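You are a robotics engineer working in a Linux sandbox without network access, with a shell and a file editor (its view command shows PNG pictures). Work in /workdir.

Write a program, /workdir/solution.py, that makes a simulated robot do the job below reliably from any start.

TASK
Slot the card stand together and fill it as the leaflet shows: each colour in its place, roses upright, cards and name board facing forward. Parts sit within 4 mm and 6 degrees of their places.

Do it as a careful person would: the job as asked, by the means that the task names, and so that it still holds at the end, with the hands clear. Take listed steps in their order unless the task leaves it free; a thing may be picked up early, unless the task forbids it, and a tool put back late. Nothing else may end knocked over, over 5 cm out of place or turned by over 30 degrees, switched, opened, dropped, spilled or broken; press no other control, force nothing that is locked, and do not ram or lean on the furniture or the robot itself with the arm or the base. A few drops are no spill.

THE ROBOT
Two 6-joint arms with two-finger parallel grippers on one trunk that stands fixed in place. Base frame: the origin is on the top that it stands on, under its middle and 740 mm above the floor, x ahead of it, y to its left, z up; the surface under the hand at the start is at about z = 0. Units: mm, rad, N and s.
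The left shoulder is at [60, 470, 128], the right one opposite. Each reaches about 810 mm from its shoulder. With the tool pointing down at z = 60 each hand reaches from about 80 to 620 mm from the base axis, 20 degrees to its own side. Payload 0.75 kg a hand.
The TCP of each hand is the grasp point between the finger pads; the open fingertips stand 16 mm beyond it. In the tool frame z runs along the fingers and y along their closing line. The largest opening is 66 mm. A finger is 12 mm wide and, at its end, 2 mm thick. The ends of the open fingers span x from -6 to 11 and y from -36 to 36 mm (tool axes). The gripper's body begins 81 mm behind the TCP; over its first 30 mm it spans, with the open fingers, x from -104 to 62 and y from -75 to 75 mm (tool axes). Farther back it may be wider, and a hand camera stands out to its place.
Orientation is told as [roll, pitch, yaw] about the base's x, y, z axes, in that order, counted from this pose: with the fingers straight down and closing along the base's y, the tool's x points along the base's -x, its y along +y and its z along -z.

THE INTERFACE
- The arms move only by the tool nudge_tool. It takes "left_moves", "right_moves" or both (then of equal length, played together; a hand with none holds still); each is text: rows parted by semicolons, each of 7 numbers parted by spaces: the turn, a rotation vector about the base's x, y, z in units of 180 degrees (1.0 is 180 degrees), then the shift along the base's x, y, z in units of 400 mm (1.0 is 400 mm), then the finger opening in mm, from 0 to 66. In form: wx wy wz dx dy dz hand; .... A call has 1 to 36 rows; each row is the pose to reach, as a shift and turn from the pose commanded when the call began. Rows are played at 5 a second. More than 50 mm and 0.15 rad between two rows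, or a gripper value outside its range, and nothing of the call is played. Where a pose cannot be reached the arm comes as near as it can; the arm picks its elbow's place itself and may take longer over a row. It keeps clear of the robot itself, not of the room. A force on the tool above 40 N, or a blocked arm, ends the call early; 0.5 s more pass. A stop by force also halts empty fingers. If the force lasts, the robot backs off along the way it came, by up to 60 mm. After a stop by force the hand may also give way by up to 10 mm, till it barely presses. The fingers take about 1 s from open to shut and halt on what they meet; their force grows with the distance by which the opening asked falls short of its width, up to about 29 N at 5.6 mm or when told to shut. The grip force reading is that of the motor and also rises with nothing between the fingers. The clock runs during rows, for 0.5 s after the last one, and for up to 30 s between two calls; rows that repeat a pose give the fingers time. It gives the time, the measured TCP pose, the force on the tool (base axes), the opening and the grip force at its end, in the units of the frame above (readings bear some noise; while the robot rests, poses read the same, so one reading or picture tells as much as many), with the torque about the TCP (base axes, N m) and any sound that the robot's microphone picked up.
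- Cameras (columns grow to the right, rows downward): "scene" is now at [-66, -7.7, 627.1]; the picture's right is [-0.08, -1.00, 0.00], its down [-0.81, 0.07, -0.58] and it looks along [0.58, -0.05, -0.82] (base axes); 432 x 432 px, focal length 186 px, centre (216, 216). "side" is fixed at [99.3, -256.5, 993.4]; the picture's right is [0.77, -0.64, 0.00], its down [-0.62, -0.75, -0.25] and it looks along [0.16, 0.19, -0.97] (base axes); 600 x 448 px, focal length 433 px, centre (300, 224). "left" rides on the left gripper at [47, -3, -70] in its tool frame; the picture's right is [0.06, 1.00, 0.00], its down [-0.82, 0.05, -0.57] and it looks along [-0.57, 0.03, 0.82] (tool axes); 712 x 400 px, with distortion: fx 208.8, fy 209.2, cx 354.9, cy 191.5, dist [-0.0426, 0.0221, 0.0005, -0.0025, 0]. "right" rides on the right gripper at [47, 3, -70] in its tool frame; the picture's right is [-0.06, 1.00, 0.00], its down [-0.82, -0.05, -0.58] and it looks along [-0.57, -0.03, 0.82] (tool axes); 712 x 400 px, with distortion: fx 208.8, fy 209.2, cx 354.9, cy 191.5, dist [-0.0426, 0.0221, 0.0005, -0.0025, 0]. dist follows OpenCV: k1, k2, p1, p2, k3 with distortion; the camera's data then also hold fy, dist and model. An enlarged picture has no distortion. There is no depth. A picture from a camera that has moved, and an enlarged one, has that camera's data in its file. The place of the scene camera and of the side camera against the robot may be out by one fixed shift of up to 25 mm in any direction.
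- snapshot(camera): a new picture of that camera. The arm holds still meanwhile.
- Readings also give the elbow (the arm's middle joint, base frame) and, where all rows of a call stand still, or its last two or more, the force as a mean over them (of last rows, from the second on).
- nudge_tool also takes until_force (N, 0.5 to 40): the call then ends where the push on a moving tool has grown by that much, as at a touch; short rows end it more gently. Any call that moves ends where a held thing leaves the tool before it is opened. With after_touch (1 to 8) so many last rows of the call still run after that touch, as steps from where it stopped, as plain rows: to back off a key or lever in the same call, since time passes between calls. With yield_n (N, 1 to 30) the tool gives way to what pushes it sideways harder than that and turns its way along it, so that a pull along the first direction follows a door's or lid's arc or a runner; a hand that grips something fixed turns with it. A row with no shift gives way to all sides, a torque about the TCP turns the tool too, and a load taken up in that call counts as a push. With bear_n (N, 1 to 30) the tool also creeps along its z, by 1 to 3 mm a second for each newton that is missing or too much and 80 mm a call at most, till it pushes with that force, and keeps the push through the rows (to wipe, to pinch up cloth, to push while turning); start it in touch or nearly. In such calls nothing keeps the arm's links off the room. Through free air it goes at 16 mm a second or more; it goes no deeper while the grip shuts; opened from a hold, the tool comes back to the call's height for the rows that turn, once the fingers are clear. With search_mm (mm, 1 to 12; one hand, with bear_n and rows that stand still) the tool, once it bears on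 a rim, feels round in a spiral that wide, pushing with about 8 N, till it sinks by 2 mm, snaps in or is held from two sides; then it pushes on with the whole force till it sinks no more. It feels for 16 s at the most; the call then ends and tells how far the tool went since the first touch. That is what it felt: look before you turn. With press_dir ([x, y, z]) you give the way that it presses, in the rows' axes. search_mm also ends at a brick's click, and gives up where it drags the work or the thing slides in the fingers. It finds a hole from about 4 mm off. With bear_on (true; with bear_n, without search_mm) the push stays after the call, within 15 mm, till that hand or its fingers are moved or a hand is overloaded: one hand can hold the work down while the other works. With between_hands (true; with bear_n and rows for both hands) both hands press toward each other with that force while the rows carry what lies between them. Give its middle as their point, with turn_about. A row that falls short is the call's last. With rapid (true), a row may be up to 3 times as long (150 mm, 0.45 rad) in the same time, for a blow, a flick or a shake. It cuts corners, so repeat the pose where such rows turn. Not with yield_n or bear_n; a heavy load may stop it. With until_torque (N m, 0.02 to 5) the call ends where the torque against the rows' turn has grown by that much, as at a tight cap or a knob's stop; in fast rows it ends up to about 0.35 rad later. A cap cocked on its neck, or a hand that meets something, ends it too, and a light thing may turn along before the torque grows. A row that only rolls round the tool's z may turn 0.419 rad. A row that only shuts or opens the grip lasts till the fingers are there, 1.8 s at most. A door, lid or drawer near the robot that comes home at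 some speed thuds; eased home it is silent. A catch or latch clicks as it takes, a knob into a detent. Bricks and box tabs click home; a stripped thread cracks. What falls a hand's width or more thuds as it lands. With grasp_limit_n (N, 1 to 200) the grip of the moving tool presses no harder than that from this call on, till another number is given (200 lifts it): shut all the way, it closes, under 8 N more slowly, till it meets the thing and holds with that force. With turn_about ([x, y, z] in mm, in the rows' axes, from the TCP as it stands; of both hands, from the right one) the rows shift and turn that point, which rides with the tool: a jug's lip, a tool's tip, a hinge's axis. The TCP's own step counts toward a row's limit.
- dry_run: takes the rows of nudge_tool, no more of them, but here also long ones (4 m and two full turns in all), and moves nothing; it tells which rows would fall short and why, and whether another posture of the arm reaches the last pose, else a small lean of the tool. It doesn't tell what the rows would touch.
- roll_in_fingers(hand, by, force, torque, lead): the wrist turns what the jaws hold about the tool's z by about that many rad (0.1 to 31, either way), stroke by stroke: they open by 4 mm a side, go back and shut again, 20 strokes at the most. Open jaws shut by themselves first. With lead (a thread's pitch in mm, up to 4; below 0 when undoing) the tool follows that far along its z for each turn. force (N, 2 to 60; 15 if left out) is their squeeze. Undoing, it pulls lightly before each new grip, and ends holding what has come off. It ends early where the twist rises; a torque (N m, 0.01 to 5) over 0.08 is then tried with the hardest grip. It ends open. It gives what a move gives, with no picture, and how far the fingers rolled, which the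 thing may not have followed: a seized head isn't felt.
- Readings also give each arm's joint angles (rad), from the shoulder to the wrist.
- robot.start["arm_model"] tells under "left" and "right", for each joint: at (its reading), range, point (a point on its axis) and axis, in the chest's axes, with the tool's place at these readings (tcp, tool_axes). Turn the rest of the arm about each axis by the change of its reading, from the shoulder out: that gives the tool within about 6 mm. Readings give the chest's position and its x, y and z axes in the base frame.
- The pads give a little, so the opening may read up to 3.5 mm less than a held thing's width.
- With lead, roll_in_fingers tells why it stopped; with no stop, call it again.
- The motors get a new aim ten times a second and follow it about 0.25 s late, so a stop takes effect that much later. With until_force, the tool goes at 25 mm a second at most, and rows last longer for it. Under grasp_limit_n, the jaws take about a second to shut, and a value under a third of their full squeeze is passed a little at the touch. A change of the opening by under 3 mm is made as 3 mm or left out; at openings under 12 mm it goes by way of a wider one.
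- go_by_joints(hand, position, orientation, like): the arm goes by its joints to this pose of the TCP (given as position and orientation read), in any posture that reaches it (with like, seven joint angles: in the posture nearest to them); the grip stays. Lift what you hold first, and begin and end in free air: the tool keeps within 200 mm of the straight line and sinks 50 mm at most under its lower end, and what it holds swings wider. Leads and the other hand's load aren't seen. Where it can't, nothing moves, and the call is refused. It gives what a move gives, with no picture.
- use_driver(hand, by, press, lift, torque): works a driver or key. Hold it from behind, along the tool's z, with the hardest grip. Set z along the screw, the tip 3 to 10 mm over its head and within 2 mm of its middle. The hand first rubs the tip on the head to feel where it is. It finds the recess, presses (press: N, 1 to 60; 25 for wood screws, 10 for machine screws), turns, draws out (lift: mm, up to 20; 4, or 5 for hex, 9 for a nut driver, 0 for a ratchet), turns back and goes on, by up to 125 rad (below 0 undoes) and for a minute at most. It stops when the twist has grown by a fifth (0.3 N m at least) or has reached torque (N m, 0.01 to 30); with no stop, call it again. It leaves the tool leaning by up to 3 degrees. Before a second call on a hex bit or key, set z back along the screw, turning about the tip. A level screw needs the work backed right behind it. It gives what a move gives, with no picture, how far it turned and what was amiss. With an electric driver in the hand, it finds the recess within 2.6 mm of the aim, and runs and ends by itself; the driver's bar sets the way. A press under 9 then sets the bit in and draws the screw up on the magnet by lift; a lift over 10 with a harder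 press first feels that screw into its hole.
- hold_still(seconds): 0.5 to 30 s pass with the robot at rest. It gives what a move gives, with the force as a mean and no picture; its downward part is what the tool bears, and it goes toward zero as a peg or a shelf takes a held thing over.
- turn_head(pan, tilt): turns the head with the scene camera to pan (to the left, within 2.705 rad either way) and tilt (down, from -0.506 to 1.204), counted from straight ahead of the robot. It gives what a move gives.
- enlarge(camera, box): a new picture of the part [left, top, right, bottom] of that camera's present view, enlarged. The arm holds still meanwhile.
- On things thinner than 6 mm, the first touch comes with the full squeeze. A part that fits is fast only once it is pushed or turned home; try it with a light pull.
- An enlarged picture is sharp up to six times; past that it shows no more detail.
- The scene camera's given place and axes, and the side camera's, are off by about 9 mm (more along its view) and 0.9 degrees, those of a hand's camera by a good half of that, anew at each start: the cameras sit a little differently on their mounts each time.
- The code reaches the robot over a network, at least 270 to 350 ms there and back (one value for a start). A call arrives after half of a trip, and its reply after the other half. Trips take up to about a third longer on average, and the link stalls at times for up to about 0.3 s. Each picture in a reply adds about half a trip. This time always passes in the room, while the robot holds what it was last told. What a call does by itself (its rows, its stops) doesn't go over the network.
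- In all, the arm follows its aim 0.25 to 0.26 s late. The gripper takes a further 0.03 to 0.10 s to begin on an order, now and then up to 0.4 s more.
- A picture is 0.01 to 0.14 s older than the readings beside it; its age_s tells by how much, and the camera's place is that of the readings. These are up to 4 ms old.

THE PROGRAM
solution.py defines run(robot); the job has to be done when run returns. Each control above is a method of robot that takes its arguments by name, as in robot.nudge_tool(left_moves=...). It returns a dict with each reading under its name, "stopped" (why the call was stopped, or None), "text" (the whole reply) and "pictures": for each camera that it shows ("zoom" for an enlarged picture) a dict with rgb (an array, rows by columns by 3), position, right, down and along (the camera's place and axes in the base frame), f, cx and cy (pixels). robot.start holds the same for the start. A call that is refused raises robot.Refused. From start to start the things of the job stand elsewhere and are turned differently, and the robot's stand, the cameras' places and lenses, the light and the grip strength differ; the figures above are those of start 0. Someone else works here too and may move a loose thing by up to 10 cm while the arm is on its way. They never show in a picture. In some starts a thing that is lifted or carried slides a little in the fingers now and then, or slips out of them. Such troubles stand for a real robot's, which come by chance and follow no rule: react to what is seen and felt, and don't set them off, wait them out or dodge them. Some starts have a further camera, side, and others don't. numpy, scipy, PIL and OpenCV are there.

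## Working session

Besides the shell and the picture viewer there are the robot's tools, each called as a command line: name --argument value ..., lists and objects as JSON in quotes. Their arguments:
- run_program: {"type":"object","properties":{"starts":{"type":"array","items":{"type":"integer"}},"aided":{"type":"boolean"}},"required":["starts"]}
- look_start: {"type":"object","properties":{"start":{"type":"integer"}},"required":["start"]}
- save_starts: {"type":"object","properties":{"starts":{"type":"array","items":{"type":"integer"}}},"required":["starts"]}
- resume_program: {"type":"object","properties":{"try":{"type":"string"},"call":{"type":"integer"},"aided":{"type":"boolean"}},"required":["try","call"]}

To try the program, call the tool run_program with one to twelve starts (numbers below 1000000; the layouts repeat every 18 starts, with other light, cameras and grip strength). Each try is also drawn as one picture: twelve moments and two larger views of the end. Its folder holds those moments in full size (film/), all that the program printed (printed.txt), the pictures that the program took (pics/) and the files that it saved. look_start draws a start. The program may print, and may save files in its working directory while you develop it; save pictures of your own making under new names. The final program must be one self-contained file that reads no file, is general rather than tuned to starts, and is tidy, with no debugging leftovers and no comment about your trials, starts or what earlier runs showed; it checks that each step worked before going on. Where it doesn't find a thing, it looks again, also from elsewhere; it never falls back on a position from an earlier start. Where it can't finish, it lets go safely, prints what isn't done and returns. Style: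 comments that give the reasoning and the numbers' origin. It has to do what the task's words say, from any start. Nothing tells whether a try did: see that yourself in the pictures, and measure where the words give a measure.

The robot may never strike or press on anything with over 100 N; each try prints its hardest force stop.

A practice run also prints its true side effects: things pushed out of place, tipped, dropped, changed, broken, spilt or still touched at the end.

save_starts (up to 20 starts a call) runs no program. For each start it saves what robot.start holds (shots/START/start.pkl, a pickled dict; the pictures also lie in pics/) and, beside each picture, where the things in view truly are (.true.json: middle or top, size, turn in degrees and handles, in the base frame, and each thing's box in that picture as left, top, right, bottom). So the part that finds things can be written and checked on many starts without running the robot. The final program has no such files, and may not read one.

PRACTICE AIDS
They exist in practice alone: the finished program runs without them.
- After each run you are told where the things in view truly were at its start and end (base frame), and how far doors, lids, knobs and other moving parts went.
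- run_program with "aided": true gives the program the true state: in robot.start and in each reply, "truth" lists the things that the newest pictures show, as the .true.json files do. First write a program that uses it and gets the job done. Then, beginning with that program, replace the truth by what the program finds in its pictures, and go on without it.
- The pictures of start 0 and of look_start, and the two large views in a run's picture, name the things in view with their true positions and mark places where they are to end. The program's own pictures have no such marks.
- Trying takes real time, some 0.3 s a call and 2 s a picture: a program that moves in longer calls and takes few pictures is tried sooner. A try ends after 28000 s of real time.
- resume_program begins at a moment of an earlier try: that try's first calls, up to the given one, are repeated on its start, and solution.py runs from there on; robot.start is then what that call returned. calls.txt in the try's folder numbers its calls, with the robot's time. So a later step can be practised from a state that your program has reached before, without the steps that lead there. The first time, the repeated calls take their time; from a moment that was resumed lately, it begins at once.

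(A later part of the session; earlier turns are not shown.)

run_program --starts '[85,86,89,91,92,93,94,95,96,97,98,99]'

```text
start 85: the program ran to its end; ended at 1135 s after 617 calls; force stops 0; side effects: none; picture: runs/033_start85/film.png
truly, at the start (base frame, mm): card stand base middle [209.0, 32.0, 10.0], turned -173.0 degrees; stepped side panel middle [500.0, 278.0, 64.0], turned 149.0 degrees; stepped side panel middle [537.0, 256.0, 64.0], turned 149.0 degrees; card ledge middle [34.0, -231.0, 15.0], turned -121.0 degrees; card ledge middle [179.0, -196.0, 15.0], turned 80.0 degrees; card ledge middle [286.0, -196.0, 15.0], turned -73.0 degrees; name board middle [381.0, -239.0, 21.0], turned -104.0 degrees; back rail middle [421.0, -249.0, 25.0], turned -104.0 degrees; greeting card middle [217.0, 285.0, 50.0], turned -124.0 degrees; greeting card middle [327.0, 341.0, 50.0], turned -124.0 degrees; greeting card middle [164.0, 322.0, 50.0], turned -124.0 degrees; greeting card middle [263.0, 255.0, 50.0], turned -124.0 degrees; greeting card middle [224.0, 411.0, 50.0], turned -124.0 degrees; greeting card middle [278.0, 375.0, 50.0], turned -124.0 degrees; card stand leaflet middle [576.0, -61.0, 133.0], turned -92.0 degrees; low slotted block middle [401.0, -244.0, 7.0], turned -104.0 degrees
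truly, at the end (base frame, mm): card stand base middle [209.0, 33.0, 10.0], turned -173.0 degrees; stepped side panel middle [278.0, 41.0, 65.0], turned 7.0 degrees; stepped side panel middle [139.0, 25.0, 65.0], turned 7.0 degrees; card ledge middle [209.0, 30.0, 68.0], turned -173.0 degrees; card ledge middle [205.0, 63.0, 98.0], turned 7.0 degrees; card ledge middle [213.0, -3.0, 38.0], turned -173.0 degrees; name board middle [215.0, -25.0, 36.0], turned 7.0 degrees; back rail middle [202.0, 88.0, 114.0], turned -173.0 degrees; greeting card middle [163.0, -11.0, 80.0], turned 7.0 degrees; greeting card middle [264.0, 1.0, 80.0], turned 7.0 degrees; greeting card middle [161.0, 22.0, 110.0], turned 7.0 degrees; greeting card middle [260.0, 34.0, 110.0], turned 7.0 degrees; greeting card middle [156.0, 54.0, 140.0], turned 7.0 degrees; greeting card middle [256.0, 66.0, 140.0], turned 7.0 degrees; short locking wedge middle [244.0, 500.0, 11.0], turned -90.0 degrees; long spacing bar middle [309.0, 545.0, 8.0], turned -88.0 degrees
Setback: the panel is not where it was
DONE

start 86: the program ran to its end; ended at 1256 s after 656 calls; force stops 0; side effects: none; picture: runs/033_start86/film.png
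truly, at the start (base frame, mm): card stand base middle [234.0, 90.0, 10.0], turned -176.0 degrees; stepped side panel middle [441.0, 369.0, 64.0], turned 140.0 degrees; stepped side panel middle [475.0, 341.0, 64.0], turned 140.0 degrees; card ledge middle [144.0, -140.0, 15.0], turned -32.0 degrees; card ledge middle [294.0, -207.0, 15.0], turned -82.0 degrees; card ledge middle [362.0, -167.0, 15.0], turned -88.0 degrees; name board middle [418.0, -151.0, 21.0], turned -96.0 degrees; back rail middle [460.0, -155.0, 25.0], turned -96.0 degrees; greeting card middle [216.0, 313.0, 50.0], turned -112.0 degrees; greeting card middle [311.0, 391.0, 50.0], turned -112.0 degrees; greeting card middle [155.0, 337.0, 50.0], turned -112.0 degrees; greeting card middle [267.0, 292.0, 50.0], turned -112.0 degrees; greeting card middle [196.0, 437.0, 50.0], turned -112.0 degrees; greeting card middle [256.0, 413.0, 50.0], turned -112.0 degrees; low slotted block middle [439.0, -153.0, 7.0], turned -96.0 degrees; card stand leaflet middle [596.0, 1.0, 133.0], turned -90.0 degrees
truly, at the end (base frame, mm): card stand base middle [234.0, 91.0, 10.0], turned -176.0 degrees; stepped side panel middle [304.0, 96.0, 65.0], turned 4.0 degrees; stepped side panel middle [164.0, 87.0, 65.0], turned 4.0 degrees; card ledge middle [231.0, 122.0, 98.0], turned 4.0 degrees; card ledge middle [236.0, 56.0, 38.0], turned -176.0 degrees; card ledge middle [234.0, 89.0, 68.0], turned 4.0 degrees; name board middle [238.0, 33.0, 36.0], turned 4.0 degrees; back rail middle [230.0, 146.0, 114.0], turned 4.0 degrees; greeting card middle [186.0, 50.0, 80.0], turned 4.0 degrees; greeting card middle [285.0, 57.0, 80.0], turned 4.0 degrees; greeting card middle [184.0, 83.0, 110.0], turned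 4.0 degrees; greeting card middle [284.0, 90.0, 110.0], turned 4.0 degrees; greeting card middle [181.0, 116.0, 140.0], turned 4.0 degrees; greeting card middle [281.0, 123.0, 140.0], turned 4.0 degrees; short locking wedge middle [294.0, 550.0, 11.0], turned -90.0 degrees; double bearing block middle [184.0, -565.0, 18.0], turned -90.0 degrees
Setback: the panel is not where it was
DONE

start 89: the program ran to its end; ended at 1072 s after 588 calls; force stops 0; side effects: none; picture: runs/033_start89/film.png
truly, at the start (base frame, mm): card stand base middle [270.0, -33.0, 10.0], turned -14.0 degrees; stepped side panel middle [446.0, 216.0, 64.0], turned 175.0 degrees; stepped side panel middle [490.0, 212.0, 64.0], turned 175.0 degrees; card ledge middle [111.0, -291.0, 15.0], turned -9.0 degrees; card ledge middle [256.0, -281.0, 15.0], turned -95.0 degrees; card ledge middle [327.0, -297.0, 15.0], turned -90.0 degrees; name board middle [391.0, -314.0, 21.0], turned -75.0 degrees; back rail middle [431.0, -303.0, 25.0], turned -75.0 degrees; greeting card middle [246.0, 171.0, 50.0], turned -84.0 degrees; greeting card middle [295.0, 285.0, 50.0], turned -84.0 degrees; greeting card middle [181.0, 164.0, 50.0], turned -84.0 degrees; greeting card middle [301.0, 177.0, 50.0], turned -84.0 degrees; greeting card middle [170.0, 272.0, 50.0], turned -84.0 degrees; greeting card middle [235.0, 278.0, 50.0], turned -84.0 degrees; wide slotted block middle [238.0, 224.0, 10.0], turned -84.0 degrees; short slotted block middle [468.0, 214.0, 8.0], turned -95.0 degrees
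truly, at the end (base frame, mm): card stand base middle [270.0, -34.0, 10.0], turned -14.0 degrees; stepped side panel middle [202.0, -17.0, 65.0], turned 166.0 degrees; stepped side panel middle [337.0, -52.0, 65.0], turned 166.0 degrees; card ledge middle [262.0, -64.0, 98.0], turned -14.0 degrees; card ledge middle [270.0, -32.0, 68.0], turned -14.0 degrees; card ledge middle [278.0, 0.0, 38.0], turned 166.0 degrees; name board middle [284.0, 22.0, 36.0], turned 166.0 degrees; back rail middle [256.0, -88.0, 114.0], turned 166.0 degrees; greeting card middle [327.0, -10.0, 80.0], turned 166.0 degrees; greeting card middle [230.0, 16.0, 80.0], turned 165.0 degrees; greeting card middle [320.0, -42.0, 110.0], turned 166.0 degrees; greeting card middle [223.0, -17.0, 110.0], turned 166.0 degrees; greeting card middle [312.0, -74.0, 140.0], turned 166.0 degrees; greeting card middle [215.0, -49.0, 140.0], turned 166.0 degrees; long locking wedge middle [244.0, 485.0, 11.0], turned -90.0 degrees; long spacing bar middle [309.0, 445.0, 8.0], turned -88.0 degrees
DONE

start 91: the program ran to its end; ended at 1164 s after 628 calls; force stops 0; side effects: none; picture: runs/033_start91/film.png
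truly, at the start (base frame, mm): card stand base middle [369.0, -80.0, 10.0], turned -178.0 degrees; stepped side panel middle [508.0, 138.0, 64.0], turned -157.0 degrees; stepped side panel middle [548.0, 155.0, 64.0], turned -157.0 degrees; card ledge middle [198.0, -284.0, 15.0], turned -86.0 degrees; card ledge middle [291.0, -292.0, 15.0], turned -93.0 degrees; card ledge middle [359.0, -298.0, 15.0], turned -100.0 degrees; name board middle [425.0, -325.0, 21.0], turned -89.0 degrees; back rail middle [467.0, -324.0, 25.0], turned -89.0 degrees; greeting card middle [296.0, 128.0, 50.0], turned -81.0 degrees; greeting card middle [339.0, 244.0, 50.0], turned -81.0 degrees; greeting card middle [232.0, 119.0, 50.0], turned -81.0 degrees; greeting card middle [351.0, 137.0, 50.0], turned -81.0 degrees; greeting card middle [216.0, 225.0, 50.0], turned -81.0 degrees; greeting card middle [280.0, 235.0, 50.0], turned -81.0 degrees; wide slotted block middle [286.0, 181.0, 10.0], turned -81.0 degrees; low slotted block middle [446.0, -324.0, 7.0], turned -89.0 degrees
truly, at the end (base frame, mm): card stand base middle [369.0, -80.0, 10.0], turned -178.0 degrees; stepped side panel middle [299.0, -83.0, 65.0], turned -178.0 degrees; stepped side panel middle [439.0, -77.0, 65.0], turned -178.0 degrees; card ledge middle [369.0, -77.0, 68.0], turned 3.0 degrees; card ledge middle [370.0, -110.0, 98.0], turned 3.0 degrees; card ledge middle [367.0, -44.0, 38.0], turned 2.0 degrees; name board middle [366.0, -21.0, 36.0], turned -178.0 degrees; back rail middle [371.0, -135.0, 114.0], turned -178.0 degrees; greeting card middle [416.0, -39.0, 80.0], turned -178.0 degrees; greeting card middle [317.0, -44.0, 80.0], turned -177.0 degrees; greeting card middle [418.0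, -72.0, 110.0], turned -177.0 degrees; greeting card middle [319.0, -77.0, 110.0], turned -177.0 degrees; greeting card middle [419.0, -105.0, 140.0], turned -177.0 degrees; greeting card middle [319.0, -110.0, 140.0], turned -177.0 degrees; long locking wedge middle [294.0, 435.0, 11.0], turned -90.0 degrees; letterpress chase middle [319.0, 600.0, 10.0], turned -90.0 degrees
DONE

start 92: the program ran to its end; ended at 995 s after 491 calls; force stops 0; side effects: none; picture: runs/033_start92/film.png
truly, at the start (base frame, mm): card stand base middle [284.0, -82.0, 10.0], turned 7.0 degrees; stepped side panel middle [351.0, 136.0, 64.0], turned 179.0 degrees; stepped side panel middle [395.0, 135.0, 64.0], turned 179.0 degrees; card ledge middle [443.0, -74.0, 15.0], turned -95.0 degrees; card ledge middle [290.0, -314.0, 15.0], turned 110.0 degrees; card ledge middle [24.0, -200.0, 15.0], turned -33.0 degrees; name board middle [392.0, -366.0, 21.0], turned -73.0 degrees; back rail middle [432.0, -354.0, 25.0], turned -73.0 degrees; greeting card middle [231.0, 141.0, 50.0], turned -84.0 degrees; greeting card middle [280.0, 255.0, 50.0], turned -84.0 degrees; greeting card middle [167.0, 135.0, 50.0], turned -84.0 degrees; greeting card middle [286.0, 147.0, 50.0], turned -84.0 degrees; greeting card middle [156.0, 243.0, 50.0], turned -84.0 degrees; greeting card middle [221.0, 249.0, 50.0], turned -84.0 degrees; short slotted block middle [373.0, 136.0, 8.0], turned -91.0 degrees; wide slotted block middle [223.0, 195.0, 10.0], turned -84.0 degrees
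truly, at the end (base frame, mm): card stand base middle [284.0, -82.0, 10.0], turned 7.0 degrees; stepped side panel middle [353.0, -74.0, 65.0], turned -173.0 degrees; stepped side panel middle [214.0, -91.0, 65.0], turned -173.0 degrees; card ledge middle [279.0, -47.0, 38.0], turned -173.0 degrees; card ledge middle [284.0, -79.0, 68.0], turned -173.0 degrees; card ledge middle [-59.0, -301.0, 13.0], turned -32.0 degrees; name board middle [390.0, -367.0, 21.0], turned -73.0 degrees; back rail middle [290.0, -137.0, 114.0], turned -173.0 degrees; greeting card middle [231.0, 141.0, 50.0], turned -84.0 degrees; greeting card middle [280.0, 255.0, 50.0], turned -84.0 degrees; greeting card middle [167.0, 135.0, 50.0], turned -84.0 degrees; greeting card middle [286.0, 147.0, 50.0], turned -84.0 degrees; greeting card middle [156.0, 243.0, 50.0], turned -84.0 degrees; greeting card middle [221.0, 249.0, 50.0], turned -84.0 degrees; long locking wedge middle [244.0, 485.0, 11.0], turned -90.0 degrees; long spacing bar middle [309.0, 445.0, 8.0], turned -88.0 degrees
Setback: stopped in row 7 (right hand): the held thing left the tool; the commanded pose is now the measured one
Setback: no free way
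Setback: no free way
Setback: no free way
Setback: no free way
Setback: no free way
Setback: no free way
Setback: no free way
Not done: back ledge, name board, purple card, red card, blue card, green card, pink card, yellow card
DONE

start 93: the program ran to its end; ended at 1142 s after 635 calls; force stops 0; side effects: none; picture: runs/033_start93/film.png
truly, at the start (base frame, mm): card stand base middle [193.0, -29.0, 10.0], turned -2.0 degrees; stepped side panel middle [566.0, 187.0, 64.0], turned -157.0 degrees; stepped side panel middle [606.0, 205.0, 64.0], turned -157.0 degrees; card ledge middle [184.0, -285.0, 15.0], turned -128.0 degrees; card ledge middle [305.0, -261.0, 15.0], turned 80.0 degrees; card ledge middle [375.0, -250.0, 15.0], turned -91.0 degrees; name board middle [425.0, -248.0, 21.0], turned -97.0 degrees; back rail middle [467.0, -254.0, 25.0], turned -97.0 degrees; greeting card middle [295.0, 156.0, 50.0], turned -91.0 degrees; greeting card middle [357.0, 263.0, 50.0], turned -91.0 degrees; greeting card middle [231.0, 157.0, 50.0], turned -91.0 degrees; greeting card middle [351.0, 155.0, 50.0], turned -91.0 degrees; greeting card middle [232.0, 265.0, 50.0], turned -91.0 degrees; greeting card middle [297.0, 264.0, 50.0], turned -91.0 degrees; low slotted block middle [446.0, -251.0, 7.0], turned -97.0 degrees; wide slotted block middle [294.0, 210.0, 10.0], turned -91.0 degrees
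truly, at the end (base frame, mm): card stand base middle [193.0, -29.0, 10.0], turned -2.0 degrees; stepped side panel middle [123.0, -28.0, 65.0], turned 178.0 degrees; stepped side panel middle [263.0, -32.0, 65.0], turned 178.0 degrees; card ledge middle [194.0, 6.0, 38.0], turned 178.0 degrees; card ledge middle [192.0, -60.0, 98.0], turned 178.0 degrees; card ledge middle [193.0, -27.0, 68.0], turned -2.0 degrees; name board middle [194.0, 29.0, 36.0], turned 178.0 degrees; back rail middle [191.0, -85.0, 114.0], turned 178.0 degrees; greeting card middle [245.0, 7.0, 80.0], turned 178.0 degrees; greeting card middle [145.0, 10.0, 80.0], turned 178.0 degrees; greeting card middle [242.0, -26.0, 110.0], turned 178.0 degrees; greeting card middle [143.0, -23.0, 110.0], turned 178.0 degrees; greeting card middle [242.0, -59.0, 140.0], turned 178.0 degrees; greeting card middle [143.0, -56.0, 140.0], turned 178.0 degrees; short locking wedge middle [294.0, 500.0, 11.0], turned -90.0 degrees; long locking wedge middle [294.0, 585.0, 11.0], turned -90.0 degrees
DONE

start 94: the program ran to its end; ended at 1118 s after 623 calls; force stops 0; side effects: none; picture: runs/033_start94/film.png
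truly, at the start (base frame, mm): card stand base middle [255.0, 3.0, 10.0], turned 105.0 degrees; stepped side panel middle [465.0, 245.0, 64.0], turned 142.0 degrees; stepped side panel middle [499.0, 218.0, 64.0], turned 142.0 degrees; card ledge middle [106.0, -225.0, 15.0], turned 88.0 degrees; card ledge middle [269.0, -274.0, 15.0], turned -76.0 degrees; card ledge middle [365.0, -307.0, 15.0], turned -89.0 degrees; name board middle [419.0, -267.0, 21.0], turned -86.0 degrees; back rail middle [461.0, -265.0, 25.0], turned -86.0 degrees; greeting card middle [280.0, 237.0, 50.0], turned -104.0 degrees; greeting card middle [365.0, 327.0, 50.0], turned -104.0 degrees; greeting card middle [217.0, 253.0, 50.0], turned -104.0 degrees; greeting card middle [333.0, 223.0, 50.0], turned -104.0 degrees; greeting card middle [244.0, 358.0, 50.0], turned -104.0 degrees; greeting card middle [307.0, 342.0, 50.0], turned -104.0 degrees; short slotted block middle [482.0, 231.0, 8.0], turned -128.0 degrees; wide slotted block middle [291.0, 290.0, 10.0], turned -104.0 degrees
truly, at the end (base frame, mm): card stand base middle [255.0, 3.0, 10.0], turned 105.0 degrees; stepped side panel middle [274.0, -65.0, 65.0], turned -75.0 degrees; stepped side panel middle [237.0, 71.0, 65.0], turned -75.0 degrees; card ledge middle [253.0, 2.0, 68.0], turned -75.0 degrees; card ledge middle [285.0, 11.0, 98.0], turned 105.0 degrees; card ledge middle [221.0, -6.0, 38.0], turned 105.0 degrees; name board middle [198.0, -12.0, 36.0], turned -75.0 degrees; back rail middle [308.0, 18.0, 114.0], turned -75.0 degrees; greeting card middle [205.0, 42.0, 80.0], turned -75.0 degrees; greeting card middle [231.0, -54.0, 80.0], turned -75.0 degrees; greeting card middle [237.0, 49.0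, 110.0], turned -75.0 degrees; greeting card middle [264.0, -47.0, 110.0], turned -75.0 degrees; greeting card middle [269.0, 58.0, 140.0], turned -75.0 degrees; greeting card middle [296.0, -38.0, 140.0], turned -75.0 degrees; long locking wedge middle [294.0, 535.0, 11.0], turned -90.0 degrees; short locking wedge middle [294.0, 450.0, 11.0], turned -90.0 degrees
DONE

start 95: the program ran to its end; ended at 502 s after 234 calls; force stops 0; side effects: none; picture: runs/033_start95/film.png
truly, at the start (base frame, mm): card stand base middle [327.0, -105.0, 10.0], turned -91.0 degrees; stepped side panel middle [549.0, 110.0, 64.0], turned -177.0 degrees; stepped side panel middle [593.0, 112.0, 64.0], turned -177.0 degrees; card ledge middle [182.0, -252.0, 15.0], turned -88.0 degrees; card ledge middle [249.0, -372.0, 15.0], turned -100.0 degrees; card ledge middle [335.0, -360.0, 15.0], turned 82.0 degrees; name board middle [405.0, -378.0, 21.0], turned -95.0 degrees; back rail middle [446.0, -382.0, 25.0], turned -95.0 degrees; greeting card middle [254.0, 122.0, 50.0], turned -68.0 degrees; greeting card middle [270.0, 245.0, 50.0], turned -68.0 degrees; greeting card middle [194.0, 98.0, 50.0], turned -68.0 degrees; greeting card middle [306.0, 143.0, 50.0], turned -68.0 degrees; greeting card middle [154.0, 198.0, 50.0], turned -68.0 degrees; greeting card middle [214.0, 223.0, 50.0], turned -68.0 degrees; wide slotted block middle [232.0, 172.0, 10.0], turned -68.0 degrees; low slotted block middle [425.0, -380.0, 7.0], turned -95.0 degrees
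truly, at the end (base frame, mm): card stand base middle [327.0, -105.0, 10.0], turned -91.0 degrees; stepped side panel middle [328.0, -35.0, 65.0], turned -91.0 degrees; stepped side panel middle [616.0, 105.0, 64.0], turned -176.0 degrees; card ledge middle [182.0, -252.0, 15.0], turned -88.0 degrees; card ledge middle [249.0, -372.0, 15.0], turned -100.0 degrees; card ledge middle [335.0, -360.0, 15.0], turned 82.0 degrees; name board middle [405.0, -378.0, 21.0], turned -95.0 degrees; back rail middle [446.0, -382.0, 25.0], turned -95.0 degrees; greeting card middle [254.0, 122.0, 50.0], turned -68.0 degrees; greeting card middle [270.0, 245.0, 50.0], turned -68.0 degrees; greeting card middle [194.0, 98.0, 50.0], turned -68.0 degrees; greeting card middle [306.0, 143.0, 50.0], turned -68.0 degrees; greeting card middle [154.0, 198.0, 50.0], turned -68.0 degrees; greeting card middle [214.0, 223.0, 50.0], turned -68.0 degrees; long locking wedge middle [294.0, 435.0, 11.0], turned -90.0 degrees; letterpress chase middle [319.0, 600.0, 10.0], turned -90.0 degrees
Setback: the panel is not where it was
Setback: the panel is not where it was
Setback: the panel has not been gripped
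Setback: no grasp reaches both the part and its place
Setback: no grasp reaches both the part and its place
Setback: no grasp reaches both the part and its place
Setback: no grasp reaches both the part and its place
Setback: no grasp reaches both the part and its place
Not done: right panel, back rail, front ledge, middle ledge, back ledge, name board, purple card, red card, blue card, green card, pink card, yellow card
DONE

start 96: the program ran to its end; ended at 1162 s after 628 calls; force stops 0; side effects: none; picture: runs/033_start96/film.png
truly, at the start (base frame, mm): card stand base middle [205.0, -41.0, 10.0], turned -11.0 degrees; stepped side panel middle [507.0, 269.0, 64.0], turned 148.0 degrees; stepped side panel middle [545.0, 246.0, 64.0], turned 148.0 degrees; card ledge middle [161.0, -272.0, 15.0], turned 27.0 degrees; card ledge middle [289.0, -330.0, 15.0], turned 91.0 degrees; card ledge middle [357.0, -310.0, 15.0], turned -82.0 degrees; name board middle [430.0, -295.0, 21.0], turned -85.0 degrees; back rail middle [472.0, -291.0, 25.0], turned -85.0 degrees; greeting card middle [314.0, 235.0, 50.0], turned -60.0 degrees; greeting card middle [313.0, 359.0, 50.0], turned -60.0 degrees; greeting card middle [258.0, 203.0, 50.0], turned -60.0 degrees; greeting card middle [362.0, 262.0, 50.0], turned -60.0 degrees; greeting card middle [204.0, 297.0, 50.0], turned -60.0 degrees; greeting card middle [260.0, 329.0, 50.0], turned -60.0 degrees; low slotted block middle [451.0, -293.0, 7.0], turned -85.0 degrees; wide slotted block middle [285.0, 281.0, 10.0], turned -60.0 degrees
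truly, at the end (base frame, mm): card stand base middle [204.0, -43.0, 10.0], turned -11.0 degrees; stepped side panel middle [135.0, -31.0, 65.0], turned 169.0 degrees; stepped side panel middle [273.0, -57.0, 65.0], turned 169.0 degrees; card ledge middle [205.0, -41.0, 68.0], turned 169.0 degrees; card ledge middle [198.0, -73.0, 98.0], turned 169.0 degrees; card ledge middle [211.0, -8.0, 38.0], turned -11.0 degrees; name board middle [215.0, 14.0, 36.0], turned 169.0 degrees; back rail middle [194.0, -98.0, 114.0], turned 169.0 degrees; greeting card middle [261.0, -15.0, 80.0], turned 169.0 degrees; greeting card middle [162.0, 4.0, 80.0], turned 169.0 degrees; greeting card middle [255.0, -48.0, 110.0], turned 169.0 degrees; greeting card middle [157.0, -29.0, 110.0], turned 169.0 degrees; greeting card middle [249.0, -80.0, 140.0], turned 169.0 degrees; greeting card middle [150.0, -61.0, 140.0], turned 169.0 degrees; long locking wedge middle [294.0, 535.0, 11.0], turned -90.0 degrees; short locking wedge middle [294.0, 450.0, 11.0], turned -90.0 degrees
DONE

start 97: the program ran to its end; ended at 1346 s after 710 calls; force stops 0; side effects: none; picture: runs/033_start97/film.png
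truly, at the start (base frame, mm): card stand base middle [221.0, 89.0, 10.0], turned 164.0 degrees; stepped side panel middle [479.0, 343.0, 64.0], turned -154.0 degrees; stepped side panel middle [518.0, 362.0, 64.0], turned -154.0 degrees; card ledge middle [256.0, -182.0, 15.0], turned 98.0 degrees; card ledge middle [312.0, -165.0, 15.0], turned -90.0 degrees; card ledge middle [134.0, -194.0, 15.0], turned -97.0 degrees; name board middle [364.0, -154.0, 21.0], turned -82.0 degrees; back rail middle [405.0, -148.0, 25.0], turned -82.0 degrees; greeting card middle [255.0, 319.0, 50.0], turned -114.0 degrees; greeting card middle [353.0, 394.0, 50.0], turned -114.0 degrees; greeting card middle [195.0, 345.0, 50.0], turned -114.0 degrees; greeting card middle [305.0, 297.0, 50.0], turned -114.0 degrees; greeting card middle [239.0, 444.0, 50.0], turned -114.0 degrees; greeting card middle [298.0, 418.0, 50.0], turned -114.0 degrees; bright roller middle [365.0, -692.0, 24.0], turned 0.0 degrees; dark roller middle [293.0, -685.0, 24.0], turned 0.0 degrees
truly, at the end (base frame, mm): card stand base middle [222.0, 92.0, 10.0], turned 164.0 degrees; stepped side panel middle [289.0, 73.0, 65.0], turned -16.0 degrees; stepped side panel middle [154.0, 111.0, 65.0], turned -16.0 degrees; card ledge middle [212.0, 58.0, 38.0], turned -16.0 degrees; card ledge middle [230.0, 121.0, 98.0], turned 164.0 degrees; card ledge middle [221.0, 90.0, 68.0], turned -16.0 degrees; name board middle [206.0, 35.0, 36.0], turned -16.0 degrees; back rail middle [237.0, 145.0, 114.0], turned -16.0 degrees; greeting card middle [162.0, 69.0, 80.0], turned -16.0 degrees; greeting card middle [258.0, 42.0, 80.0], turned -16.0 degrees; greeting card middle [172.0, 101.0, 110.0], turned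 -16.0 degrees; greeting card middle [268.0, 73.0, 110.0], turned -16.0 degrees; greeting card middle [180.0, 133.0, 140.0], turned -16.0 degrees; greeting card middle [276.0, 105.0, 140.0], turned -16.0 degrees; short locking wedge middle [294.0, 550.0, 11.0], turned -90.0 degrees; double bearing block middle [184.0, -565.0, 18.0], turned -90.0 degrees
Setback: stopped in row 17 (left hand): the held thing left the tool; the commanded pose is now the measured one
DONE

start 98: the program ran to its end; ended at 801 s after 434 calls; force stops 0; side effects: fair card red is still touched; picture: runs/033_start98/film.png
truly, at the start (base frame, mm): card stand base middle [193.0, -51.0, 10.0], turned 4.0 degrees; stepped side panel middle [506.0, 192.0, 64.0], turned -165.0 degrees; stepped side panel middle [549.0, 203.0, 64.0], turned -165.0 degrees; card ledge middle [176.0, -271.0, 15.0], turned -14.0 degrees; card ledge middle [312.0, -265.0, 15.0], turned -90.0 degrees; card ledge middle [372.0, -322.0, 15.0], turned 86.0 degrees; name board middle [428.0, -265.0, 21.0], turned -90.0 degrees; back rail middle [470.0, -265.0, 25.0], turned -90.0 degrees; greeting card middle [217.0, 136.0, 50.0], turned -122.0 degrees; greeting card middle [325.0, 196.0, 50.0], turned -122.0 degrees; greeting card middle [162.0, 170.0, 50.0], turned -122.0 degrees; greeting card middle [264.0, 107.0, 50.0], turned -122.0 degrees; greeting card middle [219.0, 262.0, 50.0], turned -122.0 degrees; greeting card middle [274.0, 228.0, 50.0], turned -122.0 degrees; wide slotted block middle [244.0, 183.0, 10.0], turned -122.0 degrees; short slotted block middle [528.0, 198.0, 8.0], turned -75.0 degrees
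truly, at the end (base frame, mm): card stand base middle [193.0, -52.0, 10.0], turned 4.0 degrees; stepped side panel middle [123.0, -57.0, 65.0], turned -176.0 degrees; stepped side panel middle [262.0, -47.0, 65.0], turned -176.0 degrees; card ledge middle [192.0, -49.0, 68.0], turned 4.0 degrees; card ledge middle [194.0, -82.0, 98.0], turned 4.0 degrees; card ledge middle [190.0, -17.0, 38.0], turned -176.0 degrees; name board middle [188.0, 7.0, 36.0], turned -176.0 degrees; back rail middle [196.0, -107.0, 114.0], turned -176.0 degrees; greeting card middle [217.0, 136.0, 50.0], turned -122.0 degrees; greeting card middle [325.0, 196.0, 50.0], turned -122.0 degrees; greeting card middle [162.0, 170.0, 50.0], turned -122.0 degrees; greeting card middle [264.0, 107.0, 50.0], turned -122.0 degrees; greeting card middle [243.0, -77.0, 140.0], turned -176.0 degrees; greeting card middle [76.0, 326.0, 23.0], turned -167.0 degrees; long locking wedge middle [294.0, 535.0, 11.0], turned -90.0 degrees; short locking wedge middle [294.0, 450.0, 11.0], turned -90.0 degrees
Setback: no free way
Setback: no free way
Setback: no free way
Setback: no free way
Setback: no free way
Setback: no free way
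Setback: no free way
Setback: no free way
Not done: red card, blue card, green card, pink card, yellow card
DONE

start 99: the program ran to its end; ended at 1039 s after 597 calls; force stops 0; side effects: none; picture: runs/033_start99/film.png
truly, at the start (base frame, mm): card stand base middle [274.0, -32.0, 10.0], turned 175.0 degrees; stepped side panel middle [525.0, 195.0, 64.0], turned -166.0 degrees; stepped side panel middle [568.0, 206.0, 64.0], turned -166.0 degrees; card ledge middle [127.0, -243.0, 15.0], turned 90.0 degrees; card ledge middle [298.0, -276.0, 15.0], turned -84.0 degrees; card ledge middle [387.0, -264.0, 15.0], turned -84.0 degrees; name board middle [448.0, -272.0, 21.0], turned -83.0 degrees; back rail middle [490.0, -266.0, 25.0], turned -83.0 degrees; greeting card middle [246.0, 208.0, 50.0], turned -63.0 degrees; greeting card middle [252.0, 332.0, 50.0], turned -63.0 degrees; greeting card middle [188.0, 179.0, 50.0], turned -63.0 degrees; greeting card middle [296.0, 233.0, 50.0], turned -63.0 degrees; greeting card middle [140.0, 276.0, 50.0], turned -63.0 degrees; greeting card middle [198.0, 305.0, 50.0], turned -63.0 degrees; wide slotted block middle [220.0, 255.0, 10.0], turned -63.0 degrees; low slotted block middle [469.0, -269.0, 7.0], turned -83.0 degrees
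truly, at the end (base frame, mm): card stand base middle [274.0, -32.0, 10.0], turned 175.0 degrees; stepped side panel middle [344.0, -39.0, 65.0], turned 175.0 degrees; stepped side panel middle [204.0, -26.0, 65.0], turned 175.0 degrees; card ledge middle [274.0, -30.0, 68.0], turned 175.0 degrees; card ledge middle [271.0, -63.0, 98.0], turned -5.0 degrees; card ledge middle [277.0, 3.0, 38.0], turned -5.0 degrees; name board middle [279.0, 26.0, 36.0], turned 175.0 degrees; back rail middle [269.0, -88.0, 114.0], turned 175.0 degrees; greeting card middle [328.0, 1.0, 80.0], turned 175.0 degrees; greeting card middle [229.0, 10.0, 80.0], turned 175.0 degrees; greeting card middle [325.0, -32.0, 110.0], turned 175.0 degrees; greeting card middle [226.0, -23.0, 110.0], turned 175.0 degrees; greeting card middle [321.0, -65.0, 140.0], turned 175.0 degrees; greeting card middle [223.0, -56.0, 140.0], turned 175.0 degrees; long locking wedge middle [294.0, 535.0, 11.0], turned -90.0 degrees; short locking wedge middle [294.0, 450.0, 11.0], turned -90.0 degrees
DONE
```

```bash
cd /workdir/runs; n=$(grep -n "===== red card" 033_start98/log.txt | head -1 | cut -d: -f1); sed -n "$n,\$p" 033_start98/log.txt | grep -vE 'print|creep|  try' | cut -c1-200 | head -40; echo; n=$(grep -n "STOPPED" 033_start92/log.txt | head -1 | cut -d: -f1); sed -n "$n,\$p" 033_start92/log.txt | grep -vE 'print|creep|  try' | cut -c1-200 | head -24
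```

```text
===== red card l 4.4 34/77/30>-34/77/-10@[ 350 -110   65] 81.116058005
 fit 187 pre rank0 red 0.83/33 card b 0.94/54 green 1.00/2 pink 1.00/12 blue 0.89/4 yellow 0.94/26
 moved [-0.74 -0.08 -0.41  0.06  0.01  0.1 ]
 fit 189 close rank0 red 0.86/31 card b 0.96/62 pink 0.88/18 blue 1.00/3 yellow 0.98/31
  dip across 0.50 along [-0.5 -0.8] joints [-1.22  7.66 -9.93  1.17 11.67  1.38] way [ 1  1  1  1 -1 -1] sag [ -0.   -16.75  -3.35  -0.71  -1.82   3.42]
 fit 191 at rank0 red 0.80/32 card b 0.88/56 pink 0.85/18 yellow 0.96/20
 grasp miss [ 1.13 -0.58  0.76 -0.18 -0.57  0.05]
 width 1.9
 fit 192 held rank0 red 0.83/14
 in hand [-0.88  0.04 -2.19 -0.14  0.16 -0.07] 1.9
SETBACK Blocked('no free way')
CHECKPOINT 385 8 t 697.8 wall 1062
SETBACK Blocked('no free way')
CHECKPOINT 391 8 t 710.3 wall 1082
SETBACK Blocked('no free way')
CHECKPOINT 397 8 t 722.0 wall 1101
SETBACK Blocked('no free way')
CHECKPOINT 403 8 t 732.9 wall 1121
SETBACK Blocked('no free way')
CHECKPOINT 408 8 t 741.7 wall 1137
SETBACK Blocked('no free way')
CHECKPOINT 413 8 t 750.4 wall 1152
SETBACK Blocked('no free way')
CHECKPOINT 418 8 t 759.1 wall 1167
SETBACK Blocked('no free way')
LOST red [ 80.02 300.03   1.27  -0.44  -0.45 179.46]
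END wall 1224

STOPPED stopped in row 7 (right hand): the held thing left the tool; the commanded pose is now the measured one [  20.18 -198.73  175.98 -172.05   52.43   -0.1 ] [0.  1.5 1.1] 0.0
SETBACK Stopped('stopped in row 7 (right hand): the held thing left the tool; the commanded pose is now the measured one')
CHECKPOINT 331 5 t 560.4 wall 835
LOST ledge [  23.42 -200.82  139.85    0.36    0.1   146.51]
LOST ledge [    0.     0. -9000.     0.     0.     0.]
 fit 162 stock base 0.86/38 card b 0.97/10 panel  0.97/29 panel 0.95/33 panel 1.00/5 green 0.75/2 pink 1.00/1 back r 0.94/30 ledge 0.73/29 ledge 0.91/47
 fit 165 seek rank0 ledge 0.00/132
 fit 168 seek rank0 ledge 0.32/46
  resting [0.69 0.66 0.64 0.62 0.6  0.58 0.55 0.52]
 fit 171 seek rank0 ledge 0.89/96
 fit 174 seek rank0 ledge 0.88/98
 fit 177 seek rank0 ledge 0.55/111
 fit 180 seek rank0 ledge 0.87/99
 fit 183 seek rank0 ledge 0.88/98
 fit 186 seek rank0 ledge 0.89/97
SETBACK Blocked('no free way')
CHECKPOINT 354 5 t 623.9 wall 913
LOST ledge [ -68.89 -313.5    13.64  -87.81   25.4   -25.27]
 fit 189 stock base 0.89/38 card b 1.00/7 panel  0.98/28 panel 0.96/33 panel 1.00/5 green 1.00/1 back r 0.97/29 ledge 0.70/29 ledge 0.92/51
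 fit 192 seek rank0 ledge 0.00/132
 fit 195 seek rank0 ledge 0.31/46
  resting [0.69 0.65 0.62 0.6  0.58 0.56 0.53 0.5 ]
 fit 198 seek rank0 ledge 0.88/98
 fit 201 seek rank0 ledge 0.78/96
```

```bash
cd /workdir/runs; n=$(grep -n "===== left panel" 033_start95/log.txt | head -1 | cut -d: -f1); sed -n "$n,\$p" 033_start95/log.txt | grep -vE 'print|creep|  try' | cut -c1-200 | awk '/=====/{c++} c>1 || NR<14' | head -70
```

```text
===== left panel l 1.1 20/62/-30 33.866712872
 fit 20 pre rank0 panel 0.92/156 panel  0.78/26 panel 0.98/96
 moved [ 0.8   2.09  0.49  0.35 -0.    0.32]
 fit 22 close rank0 panel 0.94/128 panel  0.93/29 panel 0.91/103
  dip across 2.64 along [-1.01 -1.2 ] joints [-2.12 -2.65 -0.96 -2.17 -2.37 -0.23] way [-1  1 -1 -1 -1 -1] sag [  2.58 -14.38  -6.07  -0.75   1.55   0.63]
  dip across 0.49 along [0.61 0.78] joints [-1.67 -0.31  1.79  5.4  -2.53 -2.68] way [-1  1 -1 -1 -1 -1] sag [  0.68 -16.77  -6.93  -2.7   -0.59   0.42]
 fit 24 at rank0 panel 0.94/138 panel  0.87/27 panel 0.86/107
 grasp miss [ 0.72  0.35 -0.2  -0.1   0.34  0.1 ]
 width 5.5
 fit 25 held rank0 panel 0.89/69
 in hand [-0.66  0.04  0.17 -0.11 -0.24  0.08] 5.5
 watch 12 [1.03 1.36]
 fit 28 above rank0 panel 0.63/124 base 0.89/39
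===== right panel l 9.6 20/62/-30s>52/85/20@[ 280 -110   51] 37.244351272
 fit 39 pre rank0 panel 0.83/146 panel  0.85/34
 moved [-0.28  0.98 -0.28 -0.14  0.03  0.25]
 fit 41 close rank0 panel 0.25/156 panel  0.87/31
SETBACK Failed('the panel is not where it was')
CHECKPOINT 90 1 t 190.3 wall 306
LOST panel [ 590.77  112.47    5.     -0.65   -0.02 -177.33]
 fit 44 stock base 0.98/26 panel  0.86/112 board  1.00/4 panel 0.84/38 green 1.00/3 back r 0.86/5
 fit 47 seek rank0 panel 0.84/180
 fit 50 seek rank0 panel 0.00/0
===== right panel l 9.6 20/62/-30s>52/85/20@[ 280 -110   51] 51.868528292
 fit 52 pre rank0 panel 0.81/153 panel  0.92/32
 moved [-0.06  1.13 -0.06  0.07 -0.02 -0.13]
 fit 54 close rank0 panel 0.66/164 panel  0.93/32
  dip across 1.32 along [ 0.29 -0.08] joints [  0.79  -2.58   6.66 -10.71  -6.19   8.52] way [-1  1 -1  1 -1 -1] sag [ -0.3  -18.43  -4.85   1.39  -2.23   0.05]
  dip across 2.13 along [-0.99 -1.04] joints [ -1.63   2.44 -10.68   0.98   6.12  -1.09] way [-1  1 -1  1 -1 -1] sag [  0.09 -19.72  -1.52  -3.97  -5.32   4.31]
  dip across 2.45 along [1.11 1.26] joints [ 0.27 -4.49 14.46  1.31 -6.69 -1.  ] way [-1  1 -1  1 -1 -1] sag [ -1.38 -17.53 -11.13  -3.09   0.18   3.34]
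  dip across 1.24 along [-0.12 -0.22] joints [  0.93   6.85 -14.45  -2.64   8.7   -4.16] way [-1  1 -1  1 -1 -1] sag [ -1.13 -21.57   1.89  -1.9   -5.83   2.44]
 fit 56 at rank0 panel 0.22/155 panel  0.11/30
SETBACK Failed('the panel is not where it was')
CHECKPOINT 125 1 t 269.3 wall 387
LOST panel [ 601.4   109.14    5.62  -11.35   -0.2  -176.37]
 fit 59 stock base 0.99/26 panel  0.84/109 board  0.67/3 panel 0.87/39 back r 1.00/1
 fit 62 seek rank0 panel 0.81/177
 fit 65 seek rank0 panel 0.00/0
===== right panel l 10.3 20/62/-30s>52/85/20@[ 280 -110   51] 66.587556068
 fit 67 pre rank0 panel 0.79/165 panel  0.91/33
 moved [ 0.11  1.03 -0.02  0.1  -0.02 -0.17]
 fit 69 close rank0 panel 0.71/168 panel  0.95/29
  dip across 0.41 along [0.38 0.53] joints [-1.02  0.79 -0.74  4.24  0.36 -4.2 ] way [-1  1 -1  1 -1 -1] sag [  0.24 -17.8  -11.32  -2.28   3.29   3.05]
 fit 71 at rank0 panel 0.57/157 panel  0.33/31
 grasp miss [-1.52  1.95 -0.88  0.14  0.18 -0.02]
 width 0.0
SETBACK Failed('the panel has not been gripped')
CHECKPOINT 158 1 t 342.1 wall 465
LOST panel [ 606.37  106.89    5.6   -18.03   -0.62 -175.  ]
 fit 74 stock base 1.00/15 panel  0.83/109 panel 0.90/44 back r 1.00/3
 fit 77 seek rank0 panel 0.83/187
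 fit 80 seek rank0 panel 0.00/0
SETBACK Blocked('no grasp reaches both the part and its place')
CHECKPOINT 180 1 t 394.7 wall 525
SETBACK Blocked('no grasp reaches both the part and its place')
CHECKPOINT 194 1 t 415.1 wall 556
SETBACK Blocked('no grasp reaches both the part and its place')
CHECKPOINT 206 1 t 437.6 wall 586
SETBACK Blocked('no grasp reaches both the part and its place')
CHECKPOINT 218 1 t 459.5 wall 616
SETBACK Blocked('no grasp reaches both the part and its place')
END wall 659
```

```bash
cd /workdir; ls; wc -l dev/p*_*.py dev/h_dev.py dev/dbg2.py; cat dev/mk.sh dev/run.sh dev/ed.py
```

```text
__pycache__
bak
data
dev
dump.py
mont.py
pics
runs
shots
solution.py
start0
   270 dev/p1_geom.py
    92 dev/p2_parts.py
   416 dev/p3_vision.py
   297 dev/p4_arm.py
   484 dev/p5_plan.py
   307 dev/p6_find.py
   732 dev/p7_job.py
    74 dev/h_dev.py
    54 dev/dbg2.py
  2726 total
#!/bin/bash
cd /workdir; cat dev/p[0-9]_*.py dev/h_dev.py "$@" > solution.py; python3 -m py_compile solution.py
mkdir -p bak; cp solution.py bak/solution_$(date +%d_%H%M).py
#!/bin/bash
# usage: dev/run.sh script.py args  -> runs script with all parts prepended (cwd /tmp/w)
s=$(realpath $1); shift; cd /workdir; mkdir -p /tmp/w
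cat dev/p[0-9]_*.py dev/h_dev.py dev/dbg2.py $s > /tmp/_t_$$.py; cd /tmp/w; OMP_NUM_THREADS=1 OPENBLAS_NUM_THREADS=1 python3 /tmp/_t_$$.py "$@"; rm /tmp/_t_$$.py
def sub(f,a,b,n=1):
    s=open(f).read();assert s.count(a)>=1,(f,a);assert n!=1 or s.count(a)==1,(f,a,s.count(a));open(f,'w').write(s.replace(a,b))
def cut(f,a,b,new):
    s=open(f).read();i=s.index(a);j=s.index(b,i) if b else len(s);open(f,'w').write(s[:i]+new+s[j:])
```

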